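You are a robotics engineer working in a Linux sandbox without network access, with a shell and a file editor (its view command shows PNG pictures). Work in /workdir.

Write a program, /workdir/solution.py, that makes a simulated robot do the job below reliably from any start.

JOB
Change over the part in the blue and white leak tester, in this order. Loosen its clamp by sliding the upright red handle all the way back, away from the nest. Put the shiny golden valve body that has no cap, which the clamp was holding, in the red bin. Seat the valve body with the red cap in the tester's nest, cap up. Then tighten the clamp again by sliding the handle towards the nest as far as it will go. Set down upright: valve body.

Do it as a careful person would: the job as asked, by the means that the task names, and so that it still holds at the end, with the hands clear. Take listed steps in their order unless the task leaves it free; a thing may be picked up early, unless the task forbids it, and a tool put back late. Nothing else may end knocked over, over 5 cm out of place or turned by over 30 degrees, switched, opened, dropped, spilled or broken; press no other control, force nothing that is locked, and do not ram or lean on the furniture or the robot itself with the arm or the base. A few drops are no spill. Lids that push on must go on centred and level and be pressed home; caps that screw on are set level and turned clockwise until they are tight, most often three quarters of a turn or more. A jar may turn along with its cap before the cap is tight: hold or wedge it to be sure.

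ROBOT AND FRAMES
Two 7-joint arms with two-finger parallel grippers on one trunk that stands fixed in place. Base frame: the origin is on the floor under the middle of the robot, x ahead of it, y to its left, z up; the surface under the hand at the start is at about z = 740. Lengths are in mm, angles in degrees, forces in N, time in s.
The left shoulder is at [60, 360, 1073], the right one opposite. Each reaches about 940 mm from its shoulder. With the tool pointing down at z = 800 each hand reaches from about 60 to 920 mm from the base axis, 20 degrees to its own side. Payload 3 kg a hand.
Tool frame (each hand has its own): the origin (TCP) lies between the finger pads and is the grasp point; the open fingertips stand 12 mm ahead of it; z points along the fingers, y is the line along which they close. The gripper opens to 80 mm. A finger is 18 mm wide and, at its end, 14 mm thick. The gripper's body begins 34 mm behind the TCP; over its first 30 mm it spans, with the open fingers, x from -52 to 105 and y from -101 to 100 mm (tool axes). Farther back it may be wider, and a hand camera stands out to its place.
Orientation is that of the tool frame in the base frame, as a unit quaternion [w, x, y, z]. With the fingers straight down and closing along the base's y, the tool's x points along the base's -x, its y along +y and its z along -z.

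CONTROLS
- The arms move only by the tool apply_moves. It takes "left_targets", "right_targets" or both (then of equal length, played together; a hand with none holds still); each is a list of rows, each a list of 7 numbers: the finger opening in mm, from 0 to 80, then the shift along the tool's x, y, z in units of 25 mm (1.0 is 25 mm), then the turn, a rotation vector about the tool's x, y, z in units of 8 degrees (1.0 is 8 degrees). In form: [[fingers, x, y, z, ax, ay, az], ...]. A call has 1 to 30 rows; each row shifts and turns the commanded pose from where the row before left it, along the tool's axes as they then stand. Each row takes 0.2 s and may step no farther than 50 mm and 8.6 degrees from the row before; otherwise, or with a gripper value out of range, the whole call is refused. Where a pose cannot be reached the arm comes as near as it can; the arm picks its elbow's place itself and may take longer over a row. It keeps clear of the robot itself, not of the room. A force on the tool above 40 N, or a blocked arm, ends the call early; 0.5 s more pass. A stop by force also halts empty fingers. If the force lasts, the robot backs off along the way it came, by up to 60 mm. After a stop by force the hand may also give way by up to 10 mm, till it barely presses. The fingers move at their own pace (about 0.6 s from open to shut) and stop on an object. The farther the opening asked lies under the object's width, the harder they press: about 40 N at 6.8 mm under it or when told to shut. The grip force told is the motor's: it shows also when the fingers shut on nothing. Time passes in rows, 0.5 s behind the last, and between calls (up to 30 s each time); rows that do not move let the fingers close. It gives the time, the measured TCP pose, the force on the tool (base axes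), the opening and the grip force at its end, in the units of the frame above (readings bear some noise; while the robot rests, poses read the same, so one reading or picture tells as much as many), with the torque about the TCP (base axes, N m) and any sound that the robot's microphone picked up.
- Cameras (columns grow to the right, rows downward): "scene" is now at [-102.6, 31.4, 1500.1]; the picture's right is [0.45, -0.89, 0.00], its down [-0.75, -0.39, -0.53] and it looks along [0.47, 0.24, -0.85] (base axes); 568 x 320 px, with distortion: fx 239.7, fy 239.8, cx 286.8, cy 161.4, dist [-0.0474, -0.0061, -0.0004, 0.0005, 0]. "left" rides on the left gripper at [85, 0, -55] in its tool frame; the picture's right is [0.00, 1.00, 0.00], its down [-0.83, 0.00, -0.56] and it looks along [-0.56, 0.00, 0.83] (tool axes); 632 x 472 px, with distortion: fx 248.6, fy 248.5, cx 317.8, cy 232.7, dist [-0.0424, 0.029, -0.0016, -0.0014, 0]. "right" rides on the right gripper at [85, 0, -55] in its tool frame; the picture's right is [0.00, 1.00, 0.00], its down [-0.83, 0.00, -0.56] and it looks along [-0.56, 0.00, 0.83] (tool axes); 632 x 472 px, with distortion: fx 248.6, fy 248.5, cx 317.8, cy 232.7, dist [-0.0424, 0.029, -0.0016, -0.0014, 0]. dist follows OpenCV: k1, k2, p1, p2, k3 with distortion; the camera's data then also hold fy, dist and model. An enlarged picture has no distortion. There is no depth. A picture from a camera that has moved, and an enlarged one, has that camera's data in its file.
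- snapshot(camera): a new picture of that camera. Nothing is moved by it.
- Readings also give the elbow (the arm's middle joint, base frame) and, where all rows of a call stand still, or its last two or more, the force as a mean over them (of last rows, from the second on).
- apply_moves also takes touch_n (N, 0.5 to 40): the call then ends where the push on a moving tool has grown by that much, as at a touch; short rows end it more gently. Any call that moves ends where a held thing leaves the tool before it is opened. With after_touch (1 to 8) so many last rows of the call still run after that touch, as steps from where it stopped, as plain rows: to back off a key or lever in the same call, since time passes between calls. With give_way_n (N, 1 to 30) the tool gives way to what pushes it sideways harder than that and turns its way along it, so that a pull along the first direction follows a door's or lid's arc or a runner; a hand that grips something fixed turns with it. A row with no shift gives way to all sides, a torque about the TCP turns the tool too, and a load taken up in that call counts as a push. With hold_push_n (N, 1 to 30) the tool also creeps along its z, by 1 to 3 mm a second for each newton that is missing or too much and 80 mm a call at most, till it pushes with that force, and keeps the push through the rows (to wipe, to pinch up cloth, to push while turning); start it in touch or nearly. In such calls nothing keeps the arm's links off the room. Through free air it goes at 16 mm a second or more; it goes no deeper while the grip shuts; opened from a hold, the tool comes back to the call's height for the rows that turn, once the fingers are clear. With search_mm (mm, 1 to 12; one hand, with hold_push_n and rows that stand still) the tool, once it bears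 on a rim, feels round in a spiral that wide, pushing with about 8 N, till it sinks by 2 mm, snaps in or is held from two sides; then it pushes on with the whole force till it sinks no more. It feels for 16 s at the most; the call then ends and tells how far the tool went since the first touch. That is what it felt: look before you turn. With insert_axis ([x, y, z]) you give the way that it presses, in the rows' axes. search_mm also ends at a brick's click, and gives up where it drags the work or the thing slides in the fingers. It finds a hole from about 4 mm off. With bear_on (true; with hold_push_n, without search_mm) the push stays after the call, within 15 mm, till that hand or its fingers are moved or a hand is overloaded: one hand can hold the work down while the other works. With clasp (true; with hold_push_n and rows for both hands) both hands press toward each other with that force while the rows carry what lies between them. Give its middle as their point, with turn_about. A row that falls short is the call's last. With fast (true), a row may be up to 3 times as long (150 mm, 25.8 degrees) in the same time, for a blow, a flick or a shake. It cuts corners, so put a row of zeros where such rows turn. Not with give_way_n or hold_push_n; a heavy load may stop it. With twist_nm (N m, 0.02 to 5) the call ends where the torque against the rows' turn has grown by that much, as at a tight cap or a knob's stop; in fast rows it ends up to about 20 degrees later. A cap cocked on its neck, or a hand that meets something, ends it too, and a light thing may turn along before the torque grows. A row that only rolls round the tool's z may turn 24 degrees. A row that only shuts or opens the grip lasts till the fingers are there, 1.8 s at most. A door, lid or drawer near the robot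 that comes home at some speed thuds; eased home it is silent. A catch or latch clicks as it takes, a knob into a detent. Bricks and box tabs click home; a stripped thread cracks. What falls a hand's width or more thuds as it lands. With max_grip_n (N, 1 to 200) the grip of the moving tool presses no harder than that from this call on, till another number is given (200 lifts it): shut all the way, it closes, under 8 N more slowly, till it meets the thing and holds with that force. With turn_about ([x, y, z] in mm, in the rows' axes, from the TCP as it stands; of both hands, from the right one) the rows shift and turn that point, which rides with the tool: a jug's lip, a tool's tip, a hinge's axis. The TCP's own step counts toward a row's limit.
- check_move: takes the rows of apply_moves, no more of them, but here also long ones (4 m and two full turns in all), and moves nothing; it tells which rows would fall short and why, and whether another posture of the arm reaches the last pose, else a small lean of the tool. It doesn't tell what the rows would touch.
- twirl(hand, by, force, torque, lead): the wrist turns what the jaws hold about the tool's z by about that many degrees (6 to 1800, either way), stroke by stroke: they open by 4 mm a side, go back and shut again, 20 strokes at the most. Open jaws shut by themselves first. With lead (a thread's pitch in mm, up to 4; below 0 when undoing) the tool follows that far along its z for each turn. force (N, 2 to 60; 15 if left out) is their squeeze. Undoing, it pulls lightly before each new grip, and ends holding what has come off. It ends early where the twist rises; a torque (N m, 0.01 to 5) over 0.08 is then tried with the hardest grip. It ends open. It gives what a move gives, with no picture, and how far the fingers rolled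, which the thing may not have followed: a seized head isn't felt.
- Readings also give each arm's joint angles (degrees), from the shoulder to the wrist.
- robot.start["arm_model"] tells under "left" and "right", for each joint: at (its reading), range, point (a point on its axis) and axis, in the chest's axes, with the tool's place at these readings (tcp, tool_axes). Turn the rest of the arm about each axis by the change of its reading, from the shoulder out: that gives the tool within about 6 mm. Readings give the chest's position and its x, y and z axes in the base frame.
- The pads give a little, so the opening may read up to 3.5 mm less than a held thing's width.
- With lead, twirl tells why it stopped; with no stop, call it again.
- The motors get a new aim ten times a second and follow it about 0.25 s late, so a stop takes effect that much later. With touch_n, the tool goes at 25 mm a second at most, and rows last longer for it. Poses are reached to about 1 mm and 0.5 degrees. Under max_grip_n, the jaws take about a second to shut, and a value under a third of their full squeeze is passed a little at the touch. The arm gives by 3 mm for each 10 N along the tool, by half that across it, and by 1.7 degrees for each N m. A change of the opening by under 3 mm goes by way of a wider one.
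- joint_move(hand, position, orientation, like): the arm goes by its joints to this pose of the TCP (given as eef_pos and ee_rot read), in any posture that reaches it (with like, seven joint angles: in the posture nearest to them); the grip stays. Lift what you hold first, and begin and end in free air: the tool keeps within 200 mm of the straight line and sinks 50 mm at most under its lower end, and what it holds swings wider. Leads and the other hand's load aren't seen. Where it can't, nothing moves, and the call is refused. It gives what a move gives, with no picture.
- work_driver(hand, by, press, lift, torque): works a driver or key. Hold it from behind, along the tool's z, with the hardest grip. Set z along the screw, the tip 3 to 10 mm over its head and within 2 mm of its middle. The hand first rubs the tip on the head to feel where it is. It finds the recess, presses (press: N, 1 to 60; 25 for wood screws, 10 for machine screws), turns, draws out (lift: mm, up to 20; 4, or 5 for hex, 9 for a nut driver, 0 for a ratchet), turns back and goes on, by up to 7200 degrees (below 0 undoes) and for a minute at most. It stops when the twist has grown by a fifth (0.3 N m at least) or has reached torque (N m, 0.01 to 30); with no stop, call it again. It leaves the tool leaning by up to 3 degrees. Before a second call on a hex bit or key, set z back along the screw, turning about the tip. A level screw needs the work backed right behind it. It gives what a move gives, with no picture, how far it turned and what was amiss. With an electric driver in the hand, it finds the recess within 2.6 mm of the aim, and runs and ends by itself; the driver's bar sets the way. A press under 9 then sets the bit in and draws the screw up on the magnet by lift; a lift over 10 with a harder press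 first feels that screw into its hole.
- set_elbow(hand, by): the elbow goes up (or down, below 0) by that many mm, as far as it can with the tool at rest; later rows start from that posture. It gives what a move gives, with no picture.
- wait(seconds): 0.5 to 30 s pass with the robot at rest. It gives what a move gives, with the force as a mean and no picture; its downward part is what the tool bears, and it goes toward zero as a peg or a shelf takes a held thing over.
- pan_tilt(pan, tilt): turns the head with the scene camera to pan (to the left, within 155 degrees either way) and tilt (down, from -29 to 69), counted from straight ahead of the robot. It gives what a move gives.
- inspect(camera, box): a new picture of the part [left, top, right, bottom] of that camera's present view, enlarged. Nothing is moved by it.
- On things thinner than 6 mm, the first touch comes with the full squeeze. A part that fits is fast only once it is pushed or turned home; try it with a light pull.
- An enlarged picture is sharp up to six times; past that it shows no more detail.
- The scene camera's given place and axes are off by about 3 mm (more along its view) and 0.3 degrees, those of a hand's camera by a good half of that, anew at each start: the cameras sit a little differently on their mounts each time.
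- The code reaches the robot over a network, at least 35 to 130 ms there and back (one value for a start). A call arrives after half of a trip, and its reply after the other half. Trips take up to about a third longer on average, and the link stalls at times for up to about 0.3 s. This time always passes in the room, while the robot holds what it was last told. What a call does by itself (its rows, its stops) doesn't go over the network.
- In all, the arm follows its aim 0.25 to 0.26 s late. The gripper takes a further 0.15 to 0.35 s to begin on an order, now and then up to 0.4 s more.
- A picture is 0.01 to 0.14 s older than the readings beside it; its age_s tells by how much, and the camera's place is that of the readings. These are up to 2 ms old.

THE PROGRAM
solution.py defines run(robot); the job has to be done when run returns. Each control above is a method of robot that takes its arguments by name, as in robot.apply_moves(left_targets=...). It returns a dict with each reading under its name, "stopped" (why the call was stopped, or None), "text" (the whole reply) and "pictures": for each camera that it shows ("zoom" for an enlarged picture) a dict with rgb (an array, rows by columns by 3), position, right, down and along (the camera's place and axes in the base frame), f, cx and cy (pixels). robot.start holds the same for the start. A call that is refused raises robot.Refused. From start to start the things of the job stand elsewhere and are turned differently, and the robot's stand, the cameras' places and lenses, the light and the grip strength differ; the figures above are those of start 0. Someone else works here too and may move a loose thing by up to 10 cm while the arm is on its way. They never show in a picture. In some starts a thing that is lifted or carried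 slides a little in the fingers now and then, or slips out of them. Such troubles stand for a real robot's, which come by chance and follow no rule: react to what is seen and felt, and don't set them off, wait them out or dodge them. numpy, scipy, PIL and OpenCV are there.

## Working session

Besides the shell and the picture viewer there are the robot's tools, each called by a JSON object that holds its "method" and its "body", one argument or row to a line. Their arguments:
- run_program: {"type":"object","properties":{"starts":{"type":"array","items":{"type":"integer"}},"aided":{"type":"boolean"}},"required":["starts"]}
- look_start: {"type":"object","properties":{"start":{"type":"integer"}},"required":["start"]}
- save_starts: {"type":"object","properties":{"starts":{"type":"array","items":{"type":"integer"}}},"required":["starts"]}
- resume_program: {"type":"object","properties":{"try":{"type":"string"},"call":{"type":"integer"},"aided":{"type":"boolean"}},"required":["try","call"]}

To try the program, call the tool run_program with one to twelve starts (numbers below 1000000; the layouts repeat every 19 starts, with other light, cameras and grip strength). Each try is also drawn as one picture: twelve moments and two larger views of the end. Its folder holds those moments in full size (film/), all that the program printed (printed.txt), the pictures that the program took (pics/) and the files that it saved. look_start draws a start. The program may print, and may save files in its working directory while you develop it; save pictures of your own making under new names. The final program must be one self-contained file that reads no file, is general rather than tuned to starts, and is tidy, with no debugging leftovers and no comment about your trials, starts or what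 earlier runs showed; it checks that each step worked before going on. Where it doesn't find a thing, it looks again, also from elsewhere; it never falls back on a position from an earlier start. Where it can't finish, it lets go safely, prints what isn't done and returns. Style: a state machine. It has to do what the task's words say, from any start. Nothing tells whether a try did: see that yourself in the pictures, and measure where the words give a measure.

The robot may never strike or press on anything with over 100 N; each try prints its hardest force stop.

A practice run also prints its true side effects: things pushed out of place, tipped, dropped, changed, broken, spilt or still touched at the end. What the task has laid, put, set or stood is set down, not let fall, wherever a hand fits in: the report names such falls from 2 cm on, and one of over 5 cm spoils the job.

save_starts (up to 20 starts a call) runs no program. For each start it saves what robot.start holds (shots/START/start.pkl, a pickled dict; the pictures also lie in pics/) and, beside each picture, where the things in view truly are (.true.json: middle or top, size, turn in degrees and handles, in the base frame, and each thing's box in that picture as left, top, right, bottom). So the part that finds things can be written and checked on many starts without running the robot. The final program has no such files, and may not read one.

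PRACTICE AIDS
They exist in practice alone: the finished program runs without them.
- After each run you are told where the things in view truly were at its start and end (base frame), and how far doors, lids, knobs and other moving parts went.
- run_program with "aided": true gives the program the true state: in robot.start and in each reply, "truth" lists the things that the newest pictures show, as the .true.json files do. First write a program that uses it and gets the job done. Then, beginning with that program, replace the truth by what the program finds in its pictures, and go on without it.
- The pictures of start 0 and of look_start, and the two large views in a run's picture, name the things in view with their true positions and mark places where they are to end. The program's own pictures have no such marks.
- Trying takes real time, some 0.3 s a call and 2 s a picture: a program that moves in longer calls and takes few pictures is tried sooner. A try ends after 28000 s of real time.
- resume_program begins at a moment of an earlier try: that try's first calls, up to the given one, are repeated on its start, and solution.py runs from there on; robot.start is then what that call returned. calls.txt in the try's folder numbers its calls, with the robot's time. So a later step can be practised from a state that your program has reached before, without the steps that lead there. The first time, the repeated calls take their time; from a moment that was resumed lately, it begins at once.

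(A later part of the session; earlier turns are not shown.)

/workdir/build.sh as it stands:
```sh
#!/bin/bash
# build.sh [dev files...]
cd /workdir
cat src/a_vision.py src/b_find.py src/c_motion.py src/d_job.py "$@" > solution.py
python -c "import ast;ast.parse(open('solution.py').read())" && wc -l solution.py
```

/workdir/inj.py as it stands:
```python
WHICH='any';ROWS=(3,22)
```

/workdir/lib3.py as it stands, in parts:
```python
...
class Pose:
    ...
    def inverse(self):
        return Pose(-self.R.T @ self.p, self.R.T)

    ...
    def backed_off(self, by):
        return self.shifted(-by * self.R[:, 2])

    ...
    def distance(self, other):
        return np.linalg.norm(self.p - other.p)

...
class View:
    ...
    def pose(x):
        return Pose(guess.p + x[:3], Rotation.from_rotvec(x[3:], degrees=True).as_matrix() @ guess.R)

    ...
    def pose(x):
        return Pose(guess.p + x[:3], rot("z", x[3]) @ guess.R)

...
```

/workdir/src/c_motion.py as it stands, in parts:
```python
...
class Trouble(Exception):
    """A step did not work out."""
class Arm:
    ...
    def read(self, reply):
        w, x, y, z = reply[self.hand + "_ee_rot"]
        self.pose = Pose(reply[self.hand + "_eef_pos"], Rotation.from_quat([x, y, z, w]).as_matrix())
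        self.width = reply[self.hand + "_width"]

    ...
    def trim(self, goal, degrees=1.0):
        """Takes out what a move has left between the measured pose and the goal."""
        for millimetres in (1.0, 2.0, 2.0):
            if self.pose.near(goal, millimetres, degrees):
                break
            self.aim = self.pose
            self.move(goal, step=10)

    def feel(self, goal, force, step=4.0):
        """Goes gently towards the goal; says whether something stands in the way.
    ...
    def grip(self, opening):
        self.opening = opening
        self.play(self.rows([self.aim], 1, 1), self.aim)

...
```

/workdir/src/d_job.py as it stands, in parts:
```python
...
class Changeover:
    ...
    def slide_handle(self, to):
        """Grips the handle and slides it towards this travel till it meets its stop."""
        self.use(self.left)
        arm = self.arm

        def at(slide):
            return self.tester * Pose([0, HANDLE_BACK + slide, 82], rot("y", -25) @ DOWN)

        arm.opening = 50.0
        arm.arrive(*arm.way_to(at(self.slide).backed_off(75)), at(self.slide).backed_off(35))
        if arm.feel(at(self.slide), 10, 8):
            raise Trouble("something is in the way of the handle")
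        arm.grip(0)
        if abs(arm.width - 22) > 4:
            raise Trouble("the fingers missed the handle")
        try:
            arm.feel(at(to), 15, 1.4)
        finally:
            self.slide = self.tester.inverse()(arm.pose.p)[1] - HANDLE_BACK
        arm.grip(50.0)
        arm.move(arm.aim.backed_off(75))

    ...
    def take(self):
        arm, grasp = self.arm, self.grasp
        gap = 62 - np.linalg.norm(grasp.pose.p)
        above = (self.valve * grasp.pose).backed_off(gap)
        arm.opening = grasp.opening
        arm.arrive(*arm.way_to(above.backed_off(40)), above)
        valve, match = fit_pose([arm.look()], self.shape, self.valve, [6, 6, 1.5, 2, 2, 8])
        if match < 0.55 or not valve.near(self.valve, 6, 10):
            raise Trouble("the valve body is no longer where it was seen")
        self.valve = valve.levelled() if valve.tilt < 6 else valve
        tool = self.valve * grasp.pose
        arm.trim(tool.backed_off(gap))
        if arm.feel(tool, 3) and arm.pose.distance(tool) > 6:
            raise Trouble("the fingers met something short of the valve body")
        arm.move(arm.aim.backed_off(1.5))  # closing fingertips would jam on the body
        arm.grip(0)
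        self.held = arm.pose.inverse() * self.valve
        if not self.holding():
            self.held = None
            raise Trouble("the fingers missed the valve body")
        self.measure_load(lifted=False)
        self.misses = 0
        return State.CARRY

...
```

{"method": "run_program", "body": {
  "starts": [52,19,50],
  "aided": true
}}

```text
start 52: the program ran to its end; ended at 261 s after 166 calls; force stops 0; side effects: none; picture: runs/039_start52/film.png
truly, at the start (base frame, mm): tester clamp middle [740.0, 45.0, 811.0], slid to 27.0 (shut 0.0, open 35.0); cracked valve body middle [740.0, 135.0, 795.0], turned -90.0 degrees; scrap bin middle [524.0, -37.0, 770.0], turned 9.0 degrees; capped valve body middle [400.0, 80.0, 767.0], turned -90.0 degrees; leak tester nest top [740.0, 135.0, 768.0], turned -90.0 degrees; press lever middle [812.0, -240.0, 1095.0], turned to -0.0 degrees (shut 0.0, open 100.0); press ram middle [800.0, -190.0, 966.0], slid to 0.0 (shut 0.0, open 42.0); marking punch middle [800.0, -190.0, 867.0], slid to -0.0 (shut 0.0, open 5.0); rework bin middle [530.0, -250.0, 770.0], turned -88.0 degrees; deburring brush middle [870.0, -430.0, 883.0], turned to 0.0 degrees (shut 0.0, open 360.0); brush switch middle [747.0, -430.0, 780.0], turned to -30.0 degrees (shut -30.0, open 30.0); finished parts tray middle [555.0, 200.0, 750.0], turned -90.0 degrees; brass valve blank middle [595.0, 400.0, 771.0], turned -88.0 degrees; sponge middle [530.0, -430.0, 756.0]; red dust cap middle [400.0, 74.0, 791.0], turned -90.0 degrees; brass valve blank middle [525.0, 470.0, 771.0], turned -96.0 degrees
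truly, at the end (base frame, mm): tester clamp middle [740.0, 50.0, 811.0], slid to 32.5 (shut 0.0, open 35.0); cracked valve body middle [524.0, -35.0, 771.0], turned -89.0 degrees; scrap bin middle [524.0, -37.0, 770.0], turned 9.0 degrees; capped valve body middle [738.0, 138.0, 795.0], turned -90.0 degrees; leak tester nest top [740.0, 135.0, 768.0], turned -90.0 degrees; red dust cap middle [738.0, 132.0, 819.0], turned -90.0 degrees; air valve lever middle [850.0, 124.0, 924.0], turned to 0.0 degrees (shut 0.0, open 90.0); test button middle [850.0, 30.0, 897.0], slid to -0.0 (shut 0.0, open 4.0); finished parts tray middle [555.0, 200.0, 750.0], turned -90.0 degrees; press ram middle [800.0, -190.0, 966.0], slid to 0.0 (shut 0.0, open 42.0); marking punch middle [800.0, -190.0, 867.0], slid to -0.0 (shut 0.0, open 5.0); small spray bottle middle [300.0, -640.0, 852.0], turned 80.0 degrees; thread plug gauge middle [890.0, 300.0, 753.0], turned -82.0 degrees; brass valve blank middle [595.0, 400.0, 771.0], turned -88.0 degrees; bench scale tare button middle [739.0, 425.0, 759.0], slid to -0.0 (shut 0.0, open 2.0); press lever middle [812.0, -240.0, 1095.0], turned to -0.0 degrees (shut 0.0, open 100.0)
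truly, parts that move: tester clamp slides from 0 (shut) to 35 (open) mm: 27 at the start, -0 to 32.5 on the way, 32.5 at the end; press lever turns from 0 (shut) to 100 (open) degrees: -0 at the start, -0 to -0 on the way, -0 at the end; press ram slides from 0 (shut) to 42 (open) mm: 0 at the start, 0 to 0 on the way, 0 at the end; marking punch slides from 0 (shut) to 5 (open) mm: -0 at the start, -0 to -0 on the way, -0 at the end; deburring brush turns from 0 (shut) to 360 (open) degrees: 0 at the start, 0 to 0 on the way, 0 at the end; brush switch turns from -30 (shut) to 30 (open) degrees: -30 at the start, -30 to -30 on the way, -30 at the end; air valve lever turns from 0 (shut) to 90 (open) degrees: 0 at the start, 0 to 0 on the way, 0 at the end; test button slides from 0 (shut) to 4 (open) mm: -0 at the start, -0 to -0 on the way, -0 at the end
CARRY: the valve body has left the fingers
The changeover is done.

start 19: the program ran to its end; ended at 134 s after 88 calls; force stops 0; side effects: none; picture: runs/039_start19/film.png
truly, at the start (base frame, mm): tester clamp middle [790.0, 95.0, 811.0], slid to 27.0 (shut 0.0, open 35.0); cracked valve body middle [790.0, 185.0, 795.0], turned -90.0 degrees; scrap bin middle [522.0, -14.0, 770.0], turned 132.0 degrees; capped valve body middle [450.0, 130.0, 767.0], turned -90.0 degrees; leak tester nest top [790.0, 185.0, 768.0], turned -90.0 degrees; press lever middle [862.0, -190.0, 1095.0], turned to -0.0 degrees (shut 0.0, open 100.0); press ram middle [850.0, -140.0, 966.0], slid to 0.0 (shut 0.0, open 42.0); rework bin middle [580.0, -200.0, 770.0], turned -88.0 degrees; red dust cap middle [450.0, 124.0, 791.0], turned -90.0 degrees; finished parts tray middle [605.0, 250.0,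 750.0], turned -90.0 degrees; marking punch middle [850.0, -140.0, 867.0], slid to -0.0 (shut 0.0, open 5.0); sponge middle [580.0, -380.0, 756.0]; brass valve blank middle [645.0, 450.0, 771.0], turned -88.0 degrees; brass valve blank middle [575.0, 520.0, 771.0], turned -96.0 degrees; brush switch middle [797.0, -380.0, 780.0], turned to -30.0 degrees (shut -30.0, open 30.0); air valve lever middle [900.0, 174.0, 924.0], turned to 0.0 degrees (shut 0.0, open 90.0)
truly, at the end (base frame, mm): tester clamp middle [790.0, 100.0, 811.0], slid to 32.5 (shut 0.0, open 35.0); cracked valve body middle [521.0, -12.0, 771.0], turned -89.0 degrees; scrap bin middle [522.0, -14.0, 770.0], turned 132.0 degrees; capped valve body middle [790.0, 188.0, 795.0], turned -90.0 degrees; leak tester nest top [790.0, 185.0, 768.0], turned -90.0 degrees; red dust cap middle [790.0, 182.0, 819.0], turned -90.0 degrees; air valve lever middle [900.0, 174.0, 924.0], turned to 0.0 degrees (shut 0.0, open 90.0); test button middle [900.0, 80.0, 897.0], slid to -0.0 (shut 0.0, open 4.0); small spray bottle trigger middle [345.0, -620.0, 920.0], turned to -0.0 degrees (shut 0.0, open 20.0); finished parts tray middle [605.0, 250.0, 750.0], turned -90.0 degrees; press ram middle [850.0, -140.0, 966.0], slid to 0.0 (shut 0.0, open 42.0); marking punch middle [850.0, -140.0, 867.0], slid to -0.0 (shut 0.0, open 5.0); small spray bottle middle [350.0, -590.0, 852.0], turned 80.0 degrees; thread plug gauge middle [940.0, 350.0, 753.0], turned -82.0 degrees; brass valve blank middle [645.0, 450.0, 771.0], turned -88.0 degrees; bench scale tare button middle [789.0, 475.0, 759.0], slid to -0.0 (shut 0.0, open 2.0)
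truly, parts that move: tester clamp slides from 0 (shut) to 35 (open) mm: 27 at the start, -0 to 32.5 on the way, 32.5 at the end; press lever turns from 0 (shut) to 100 (open) degrees: -0 at the start, -0 to -0 on the way, -0 at the end; press ram slides from 0 (shut) to 42 (open) mm: 0 at the start, 0 to 0 on the way, 0 at the end; marking punch slides from 0 (shut) to 5 (open) mm: -0 at the start, -0 to -0 on the way, -0 at the end; brush switch turns from -30 (shut) to 30 (open) degrees: -30 at the start, -30 to -30 on the way, -30 at the end; air valve lever turns from 0 (shut) to 90 (open) degrees: 0 at the start, 0 to 0 on the way, 0 at the end; small spray bottle trigger turns from 0 (shut) to 20 (open) degrees: -0 at the start, -0 to -0 on the way, -0 at the end; test button slides from 0 (shut) to 4 (open) mm: -0 at the start, -0 to -0 on the way, -0 at the end
The changeover is done.

start 50: the program ran to its end; ended at 139 s after 89 calls; force stops 0; side effects: none; picture: runs/039_start50/film.png
truly, at the start (base frame, mm): tester clamp middle [740.0, -5.0, 811.0], slid to 27.0 (shut 0.0, open 35.0); cracked valve body middle [740.0, 85.0, 795.0], turned -90.0 degrees; scrap bin middle [316.0, -217.0, 770.0], turned 101.0 degrees; capped valve body middle [400.0, 30.0, 767.0], turned -90.0 degrees; leak tester nest top [740.0, 85.0, 768.0], turned -90.0 degrees; finished parts tray middle [555.0, 150.0, 750.0], turned -90.0 degrees; red dust cap middle [400.0, 24.0, 791.0], turned -90.0 degrees; rework bin middle [530.0, -300.0, 770.0], turned -88.0 degrees; press ram middle [800.0, -240.0, 966.0], slid to 0.0 (shut 0.0, open 42.0); press lever middle [812.0, -290.0, 1095.0], turned to -0.0 degrees (shut 0.0, open 100.0); brass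 valve blank middle [595.0, 350.0, 771.0], turned -88.0 degrees; brass valve blank middle [525.0, 420.0, 771.0], turned -96.0 degrees; marking punch middle [800.0, -240.0, 867.0], slid to -0.0 (shut 0.0, open 5.0); blank tray middle [560.0, 420.0, 750.0], turned -90.0 degrees; sponge middle [530.0, -480.0, 756.0]; air valve lever middle [850.0, 74.0, 924.0], turned to 0.0 degrees (shut 0.0, open 90.0)
truly, at the end (base frame, mm): tester clamp middle [740.0, 0.0, 811.0], slid to 32.5 (shut 0.0, open 35.0); cracked valve body middle [316.0, -216.0, 771.0], turned -89.0 degrees; scrap bin middle [316.0, -217.0, 770.0], turned 101.0 degrees; capped valve body middle [740.0, 88.0, 795.0], turned -90.0 degrees; leak tester nest top [740.0, 85.0, 768.0], turned -90.0 degrees; red dust cap middle [740.0, 82.0, 819.0], turned -90.0 degrees; air valve lever middle [850.0, 74.0, 924.0], turned to 0.0 degrees (shut 0.0, open 90.0); test button middle [850.0, -20.0, 897.0], slid to -0.0 (shut 0.0, open 4.0); finished parts tray middle [555.0, 150.0, 750.0], turned -90.0 degrees; press ram middle [800.0, -240.0, 966.0], slid to 0.0 (shut 0.0, open 42.0); marking punch middle [800.0, -240.0, 867.0], slid to -0.0 (shut 0.0, open 5.0); small spray bottle trigger middle [295.0, -720.0, 920.0], turned to -0.0 degrees (shut 0.0, open 20.0); thread plug gauge middle [890.0, 250.0, 753.0], turned -82.0 degrees; brass valve blank middle [595.0, 350.0, 771.0], turned -88.0 degrees; small spray bottle middle [300.0, -690.0, 852.0], turned 80.0 degrees; bench scale tare button middle [739.0, 375.0, 759.0], slid to -0.0 (shut 0.0, open 2.0)
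truly, parts that move: tester clamp slides from 0 (shut) to 35 (open) mm: 27 at the start, -0 to 32.5 on the way, 32.5 at the end; press ram slides from 0 (shut) to 42 (open) mm: 0 at the start, 0 to 0 on the way, 0 at the end; press lever turns from 0 (shut) to 100 (open) degrees: -0 at the start, -0 to -0 on the way, -0 at the end; marking punch slides from 0 (shut) to 5 (open) mm: -0 at the start, -0 to -0 on the way, -0 at the end; air valve lever turns from 0 (shut) to 90 (open) degrees: 0 at the start, 0 to 0 on the way, 0 at the end; small spray bottle trigger turns from 0 (shut) to 20 (open) degrees: -0 at the start, -0 to -0 on the way, -0 at the end; test button slides from 0 (shut) to 4 (open) mm: -0 at the start, -0 to -0 on the way, -0 at the end; bench scale tare button slides from 0 (shut) to 2 (open) mm: -0 at the start, -0 to -0 on the way, -0 at the end
The changeover is done.
```

```bash
cd /workdir && grep -E "^ *[0-9.]+ [A-Z_]+ |LOAD|EXAMINED|chose|PRINT" runs/039_start52/log.txt | cut -c1-190; grep -h -E "LOAD|EXAMINED" runs/039_start19/log.txt runs/039_start50/log.txt | cut -c1-130
```

```text
   0.0 SURVEY valve None
   8.8 LOOSEN valve None
  28.2 LOOSEN valve None
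  30.2 FIND valve ([740.7 135.2 788.7] yaw -90.2 tilt 0.0)
  34.8     EXAMINED ([742.  135.3 786.6] yaw -90.3 tilt 1.1) true [[740.00, 135.00, 795.00], -90.00, 0]
  34.8 PLAN valve ([742.  135.3 786.6] yaw -90.3 tilt 1.1)
  34.8     chose True left 30.70 pick yaw -0 lean 15 target ([524.8 -35.  764.8] yaw -90.2 tilt 0.0) put yaw -0 lean 15
  34.8 TAKE valve ([742.  135.3 786.6] yaw -90.3 tilt 0.0)
  45.1     LOAD same ([740.3 136.4 789.5] yaw -90.6 tilt 0.1) true [[740.00, 136.00, 795.00], -90.00, 1]
  45.1 CARRY valve ([740.7 135.4 788.7] yaw -90.9 tilt 0.0)
  46.9     LOAD same ([741.4 137.1 842.2] yaw -90.1 tilt 0.1) true [[740.00, 137.00, 848.00], -90.00, 1]
  50.9     LOAD same ([524.3 -33.6 839.4] yaw -86.2 tilt 0.3) true [[524.00, -34.00, 846.00], -85.00, 1]
  53.4     LOAD same ([466.  -33.8 948. ] yaw -86.5 tilt 0.3) true [[465.00, -34.00, 954.00], -85.00, 1]
  53.4 SET_DOWN valve ([740.7 135.4 788.7] yaw -90.9 tilt 0.0)
  71.7 FIND valve ([524.3 -34.7 765.2] yaw -90.4 tilt 0.2)
  76.4     EXAMINED ([524.5 -34.6 765. ] yaw -89.4 tilt 1.7) true [[524.00, -35.00, 771.00], -89.00, 0]
  76.4 FIND valve None
  84.5     EXAMINED ([401.6  80.4 759.8] yaw -89.9 tilt 1.4) true [[400.00, 80.00, 767.00], -90.00, 0]
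  84.5 PLAN valve ([401.6  80.4 759.8] yaw -89.9 tilt 1.4)
  84.5     chose True left 37.30 pick yaw 0 lean 0 target ([740.7 135.2 788.7] yaw -90.2 tilt 0.0) put yaw -0 lean 0
  84.5 TAKE valve ([401.6  80.4 759.8] yaw -89.9 tilt 0.0)
  93.5     LOAD same ([401.1  82.1 760.8] yaw -90.0 tilt 0.1) true [[400.00, 82.00, 767.00], -90.00, 3]
  93.5 CARRY valve ([401.4  80.3 760.3] yaw -89.8 tilt 0.0)
  95.8 PRINT CARRY: the valve body has left the fingers
  95.8 PUT_BACK valve ([401.4  80.3 760.3] yaw -89.8 tilt 0.0)
  98.2 FIND valve ([402.   81.2 842.3] yaw -89.9 tilt 0.0)
 103.1     EXAMINED ([404.1  44.4 763.8] yaw -25.9 tilt 88.6) true [[400.00, 39.00, 767.00], -94.00, 90]
 103.1 PLAN valve ([404.1  44.4 763.8] yaw -25.9 tilt 88.6)
 107.7     chose True left 53.50 pick yaw 47 lean 6 target ([360.  100.  766.9] yaw 180.0 tilt 90.0) put yaw -30 lean 0
 107.7 TAKE valve ([404.1  44.4 763.8] yaw -25.9 tilt 88.6)
 117.8     LOAD SLID ([402.1  45.7 767.4] yaw -15.5 tilt 89.9) true [[400.00, 39.00, 767.00], -58.00, 90]
 117.8 CARRY valve ([403.6  46.6 765.1] yaw -11.8 tilt 90.0)
 120.1     LOAD SLID ([399.5  45.9 845.7] yaw -121.6 tilt 89.5) true [[398.00, 39.00, 845.00], -55.00, 89]
 123.8     LOAD SLID ([359.3  98.3 844.9] yaw 108.0 tilt 89.6) true [[352.00, 99.00, 845.00], 133.00, 89]
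 123.8 SET_DOWN valve ([403.6  46.6 765.1] yaw -11.8 tilt 90.0)
 138.5 FIND valve ([359.4 100.5 767.8] yaw -168.2 tilt 89.8)
 143.2     EXAMINED ([360.1 101.1 767.2] yaw 7.6 tilt 92.5) true [[352.00, 101.00, 767.00], 10.00, 90]
 143.2 PLAN valve ([360.1 101.1 767.2] yaw 7.6 tilt 92.5)
 151.3     chose True right 58.00 pick yaw 0 lean 42 target ([360.  100.  760.7] yaw -90.2 tilt 0.0) put yaw 90 lean 50
 151.3 TAKE valve ([360.1 101.1 767.2] yaw 7.6 tilt 92.5)
 164.3     LOAD SLID ([361.9 100.5 768.6] yaw 175.7 tilt 89.8) true [[352.00, 101.00, 767.00], -76.00, 90]
 164.3 CARRY valve ([363.5 100.3 767.3] yaw -179.4 tilt 89.5)
 166.3     LOAD same ([361.5 101.2 842.4] yaw -116.8 tilt 89.8) true [[353.00, 102.00, 841.00], -62.00, 90]
 170.3     LOAD SLID ([360.8 101.  843. ] yaw -89.1 tilt 0.6) true [[361.00, 100.00, 852.00], -90.00, 1]
 170.3 SET_DOWN valve ([363.5 100.3 767.3] yaw -179.4 tilt 89.5)
 188.1 FIND valve ([359.2 100.9 758.1] yaw -90.2 tilt 0.1)
 194.6     EXAMINED ([360.3 100.2 760.8] yaw -91.0 tilt 0.8) true [[359.00, 100.00, 767.00], -91.00, 0]
 194.6 PLAN valve ([360.3 100.2 760.8] yaw -91.0 tilt 0.8)
 199.5     chose True left 37.30 pick yaw -1 lean 0 target ([740.7 135.2 788.7] yaw -90.2 tilt 0.0) put yaw -0 lean 0
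 199.5 TAKE valve ([360.3 100.2 760.8] yaw -91.0 tilt 0.0)
 209.6     LOAD same ([359.5 100.3 760.9] yaw -93.1 tilt 0.1) true [[359.00, 100.00, 767.00], -91.00, 0]
 209.6 CARRY valve ([360.  100.8 760.2] yaw -90.9 tilt 0.0)
 211.8     LOAD same ([360.   99.5 842.9] yaw -92.9 tilt 0.0) true [[359.00, 99.00, 849.00], -91.00, 0]
 216.5     LOAD same ([742.  133.9 843.9] yaw -89.6 tilt 0.3) true [[741.00, 134.00, 851.00], -88.00, 0]
 216.5 SET_DOWN valve ([360.  100.8 760.2] yaw -90.9 tilt 0.0)
 233.3 FIND valve ([738.8 135.4 788.9] yaw -90.1 tilt 0.3)
 238.4     EXAMINED ([738.5 135.5 789.2] yaw -88.6 tilt 0.4) true [[738.00, 135.00, 795.00], -88.00, 0]
 238.4 TIGHTEN valve ([738.5 135.5 789.2] yaw -88.6 tilt 0.4)
 258.3 TIGHTEN valve ([738.5 135.5 789.2] yaw -88.6 tilt 0.4)
 260.4 PRINT The changeover is done.
  33.5     EXAMINED ([791.  185.2 786.4] yaw -89.5 tilt 2.7) true [[790.00, 185.00, 795.00], -90.00, 0]
  42.2     LOAD same ([789.9 184.5 789.1] yaw -91.1 tilt 0.1) true [[790.00, 185.00, 795.00], -90.00, 0]
  43.9     LOAD same ([792.  184.6 843.1] yaw -90.5 tilt 0.0) true [[791.00, 185.00, 849.00], -90.00, 0]
  48.1     LOAD same ([522.4 -13.4 842.5] yaw -89.8 tilt 0.1) true [[522.00, -13.00, 849.00], -89.00, 0]
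  68.2     EXAMINED ([520.8 -12.6 765.9] yaw -89.6 tilt 1.6) true [[521.00, -12.00, 771.00], -89.00, 0]
  76.0     EXAMINED ([450.9 129.9 759.6] yaw -89.7 tilt 0.7) true [[450.00, 130.00, 767.00], -90.00, 0]
  84.6     LOAD same ([451.  130.3 760.5] yaw -90.7 tilt 0.0) true [[450.00, 130.00, 767.00], -90.00, 1]
  86.8     LOAD same ([450.1 130.1 842.7] yaw -90.7 tilt 0.1) true [[449.00, 130.00, 849.00], -90.00, 1]
  90.9     LOAD same ([789.3 186.2 843.4] yaw -89.9 tilt 0.2) true [[789.00, 186.00, 850.00], -89.00, 1]
 112.4     EXAMINED ([789.8 185.3 787.9] yaw -88.7 tilt 2.3) true [[790.00, 185.00, 795.00], -89.00, 0]
  36.0     EXAMINED ([741.4  84.8 785.8] yaw -90.6 tilt 1.5) true [[740.00, 85.00, 795.00], -90.00, 0]
  44.8     LOAD same ([740.3  85.  788.8] yaw -91.0 tilt 0.0) true [[740.00, 85.00, 795.00], -90.00, 0]
  46.6     LOAD same ([741.   85.6 843. ] yaw -90.8 tilt 0.1) true [[740.00, 85.00, 850.00], -90.00, 0]
  52.4     LOAD same ([ 316.6 -215.   844.1] yaw -90.1 tilt 0.1) true [[317.00, -215.00, 850.00], -89.00, 0]
  54.7     LOAD same ([ 257.3 -215.8  952.6] yaw -90.4 tilt 0.1) true [[257.00, -216.00, 959.00], -89.00, 0]
  76.5     EXAMINED ([ 316.3 -215.8  764.8] yaw -89.3 tilt 2.0) true [[316.00, -216.00, 771.00], -89.00, 0]
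  85.2     EXAMINED ([401.   29.9 759.3] yaw -90.1 tilt 0.6) true [[400.00, 30.00, 767.00], -90.00, 0]
  92.4     LOAD same ([401.   29.9 760.3] yaw -91.7 tilt 0.1) true [[400.00, 30.00, 767.00], -90.00, 0]
  94.7     LOAD same ([401.2  30.1 842.9] yaw -91.7 tilt 0.1) true [[400.00, 30.00, 850.00], -90.00, 0]
  98.9     LOAD same ([740.8  83.6 841.9] yaw -90.8 tilt 0.2) true [[740.00, 84.00, 849.00], -89.00, 0]
 117.0     EXAMINED ([740.7  84.  787.3] yaw -88.9 tilt 1.5) true [[740.00, 84.00, 795.00], -88.00, 0]
```

```bash
cd /workdir && awk '$1>=84.4 && $1<=98.3' runs/039_start52/log.txt | cut -c1-170; echo; awk '$1>=76 && $1<=88' runs/020_start42/log.txt | grep -v -E "look|cpu" | cut -c1-170
```

```text
  84.5     l 7 to [452.5  83.6 930. ] yaw -0 lean 0 err [ 2.9 -1.5  6.4] w 79.70 F [-0.40, 0.60, 0.90]  
  84.5     look 17 [ 1.  -0.5 -1.4]
  84.5     bin None
  84.5     fit_valve 2 capped [([401.6  80.4 759.8] yaw -89.9 tilt 1.4), 0.85]
  84.5     EXAMINED ([401.6  80.4 759.8] yaw -89.9 tilt 1.4) true [[400.00, 80.00, 767.00], -90.00, 0]
  84.5     cpu 0.8
  84.5 PLAN valve ([401.6  80.4 759.8] yaw -89.9 tilt 1.4)
  84.5     chose True left 37.30 pick yaw 0 lean 0 target ([740.7 135.2 788.7] yaw -90.2 tilt 0.0) put yaw -0 lean 0
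  84.5     cpu 0.1
  84.5 TAKE valve ([401.6  80.4 759.8] yaw -89.9 tilt 0.0)
  88.0     l 7 to [401.6  74.4 821.3] yaw 0 lean 0 err [-3.5 -0.9 -5.3] w 37.60 F [-0.40, -0.20, 0.00]  
  88.0     look 18 [ 1.  -0.5 -1.4]
  88.0     valve fit [([401.4  80.3 760.3] yaw -89.8 tilt 0.6), 0.85] moved [-0.2 -0.1  0.5]
  89.2     l 2 to [401.4  74.3 821.8] yaw 0 lean 0 err [0.5 0.5 0.5] w 37.60 F [-0.30, 0.30, 0.00]  
  91.3     l 7 to [401.4  74.3 795.8] yaw 0 lean 0 err [ 2.5  2.4 -1.1] w 37.60 F [-1.10, -0.20, 1.10]  
  92.3     l 2 to [401.4  74.3 797.3] yaw 0 lean 0 err [ 0.9  2.4 -0.4] w 37.60 F [-0.10, -0.60, 0.00]  
  93.5     l 1 to [401.4  74.3 797.3] yaw 0 lean 0 err [ 1.   2.2 -0.3] w 24.40 F [0.50, -0.10, 0.00]  
  93.5     look 19 [ 1.  -0.5 -1.4]
  93.5     valve fit [([401.2  81.7 760.9] yaw -90.2 tilt 2.2), 0.87] moved [-0.2  1.3  0.6]
  93.5     valve fit [([401.1  82.1 760.8] yaw -90.0 tilt 0.1), 0.80] moved [-0.2  1.6  0.5]
  93.5     LOAD same ([401.1  82.1 760.8] yaw -90.0 tilt 0.1) true [[400.00, 82.00, 767.00], -90.00, 3]
  93.5     cpu 0.2
  93.5 CARRY valve ([401.4  80.3 760.3] yaw -89.8 tilt 0.0)
  95.8     l 7 to [401.4  74.3 879.3] yaw 0 lean 0 err [ 1.9  1.5 -0.8] w 0.00 F [0.50, 0.10, 0.20]  
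  95.8     cpu 0.0
  95.8 PRINT CARRY: the valve body has left the fingers
  95.8 PUT_BACK valve ([401.4  80.3 760.3] yaw -89.8 tilt 0.0)
  96.8     l 1 to [401.4  74.3 879.3] yaw 0 lean 0 err [ 1.9  1.5 -0.7] w 14.20 F [-0.20, -0.40, -0.30]  
  98.2     l 4 to [401.4  74.3 920. ] yaw 0 lean 0 err [ 1.3  1.5 -1.5] w 14.20 F [0.70, 0.10, 0.10]  
  98.2     cpu 0.0
  98.2 FIND valve ([402.   81.2 842.3] yaw -89.9 tilt 0.0)

  76.5     l 7 to [450.8  82.6 930. ] yaw -0 lean 0 err [ 1.2 -0.3 -1.1] w 79.80 F [-0.50, 0.10, 0.00]  
  76.5     bin None
  76.5     fit_valve 2 capped [([400.9  79.3 759.8] yaw -89.9 tilt 0.6), 0.83]
  76.5     EXAMINED ([400.9  79.3 759.8] yaw -89.9 tilt 0.6) true None
  76.5 PLAN valve ([400.9  79.3 759.8] yaw -89.9 tilt 0.6)
  76.5     chose True left 37.30 pick yaw 0 lean 0 target ([739.3 133.9 789.6] yaw -89.8 tilt 0.0) put yaw 0 lean 0
  76.5 TAKE valve ([400.9  79.3 759.8] yaw -89.9 tilt 0.0)
  79.4     l 7 to [400.9  73.3 821.2] yaw 0 lean 0 err [ 0.3 -0.2 -1.2] w 37.50 F [0.90, -0.20, 0.20]  
  79.4     valve fit [([401.   80.  760.1] yaw -89.9 tilt 0.3), 0.91] moved [0.2 0.7 0.3]
  80.5     l 2 to [401.   74.  821.6] yaw 0 lean 0 err [-0.1 -0.3 -0.2] w 37.50 F [-0.60, 0.00, -0.60]  
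  82.5     l 7 to [401.   74.  795.6] yaw 0 lean 0 err [ 0.6 -0.3  0. ] w 37.50 F [-0.70, 0.80, 0.30]  
  83.7     l 1 to [401.   74.  795.6] yaw 0 lean 0 err [ 0.6 -0.4  0. ] w 24.40 F [-0.30, -0.70, 0.60]  
  83.7     valve fit [([401.1  79.8 760.7] yaw -89.9 tilt 0.9), 0.77] moved [ 0.3 -0.2  0.1]
  83.7     valve fit [([400.8  79.6 760.7] yaw -90.9 tilt 0.1), 0.79] moved [ 0.  -0.3  0.1]
  83.7     LOAD same ([400.8  79.6 760.7] yaw -90.9 tilt 0.1) true None
  83.7 CARRY valve ([401.   80.  760.1] yaw -89.9 tilt 0.0)
  86.0 PRINT CARRY: stopped in row 7 (left hand): the held thing left the tool; the commanded pose is now the measured one
  86.0 PUT_BACK valve ([401.   80.  760.1] yaw -89.9 tilt 0.0)
  87.1     l 1 to [401.5  73.6 878.3] yaw 0 lean 0 err [0. 0. 0.] w 13.90 F [0.60, 0.10, -0.20]  
```

```bash
cd /workdir && python - <<'EOF'
p='src/d_job.py'; s=open(p).read()
old=s[s.index('        if arm.feel(tool, 3) and arm.pose.distance(tool) > 6:'):s.index('        arm.grip(0)\n        self.held = arm.pose.inverse() * self.valve')]
new='''        short = -tool.inverse()(arm.pose.p)[2] if arm.feel(tool, 3) else 0
        if short > 6:
            raise Trouble("the fingers met something short of the valve body")
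        arm.trim(tool.backed_off(short + 1.5))  # fingertips that touch the body would jam as they close
'''
s=s.replace(old,new); open(p,'w').write(s)
EOF
grep -n "short = " -B3 -A6 src/d_job.py; echo "WHICH='bare';ROWS=(3,7)" > inj.py; ./build.sh src/z_dev.py inj.py src/y_drop.py
```

```text
356-        self.valve = valve.levelled() if valve.tilt < 6 else valve
357-        tool = self.valve * grasp.pose
358-        arm.trim(tool.backed_off(gap))
359:        short = -tool.inverse()(arm.pose.p)[2] if arm.feel(tool, 3) else 0
360-        if short > 6:
361-            raise Trouble("the fingers met something short of the valve body")
362-        arm.trim(tool.backed_off(short + 1.5))  # fingertips that touch the body would jam as they close
363-        arm.grip(0)
364-        self.held = arm.pose.inverse() * self.valve
365-        if not self.holding():
1218 solution.py
```

```bash
cd /workdir && python - <<'EOF'
p='src/d_job.py'; s=open(p).read()
s=s.replace('''        short = -tool.inverse()(arm.pose.p)[2] if arm.feel(tool, 3) else 0
''','''        touched = arm.feel(tool, 3)
        short = -tool.inverse()(arm.pose.p)[2] if touched else 0
''')
open(p,'w').write(s)
EOF
./build.sh src/z_dev.py inj.py src/y_drop.py
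```

```text
1219 solution.py
```

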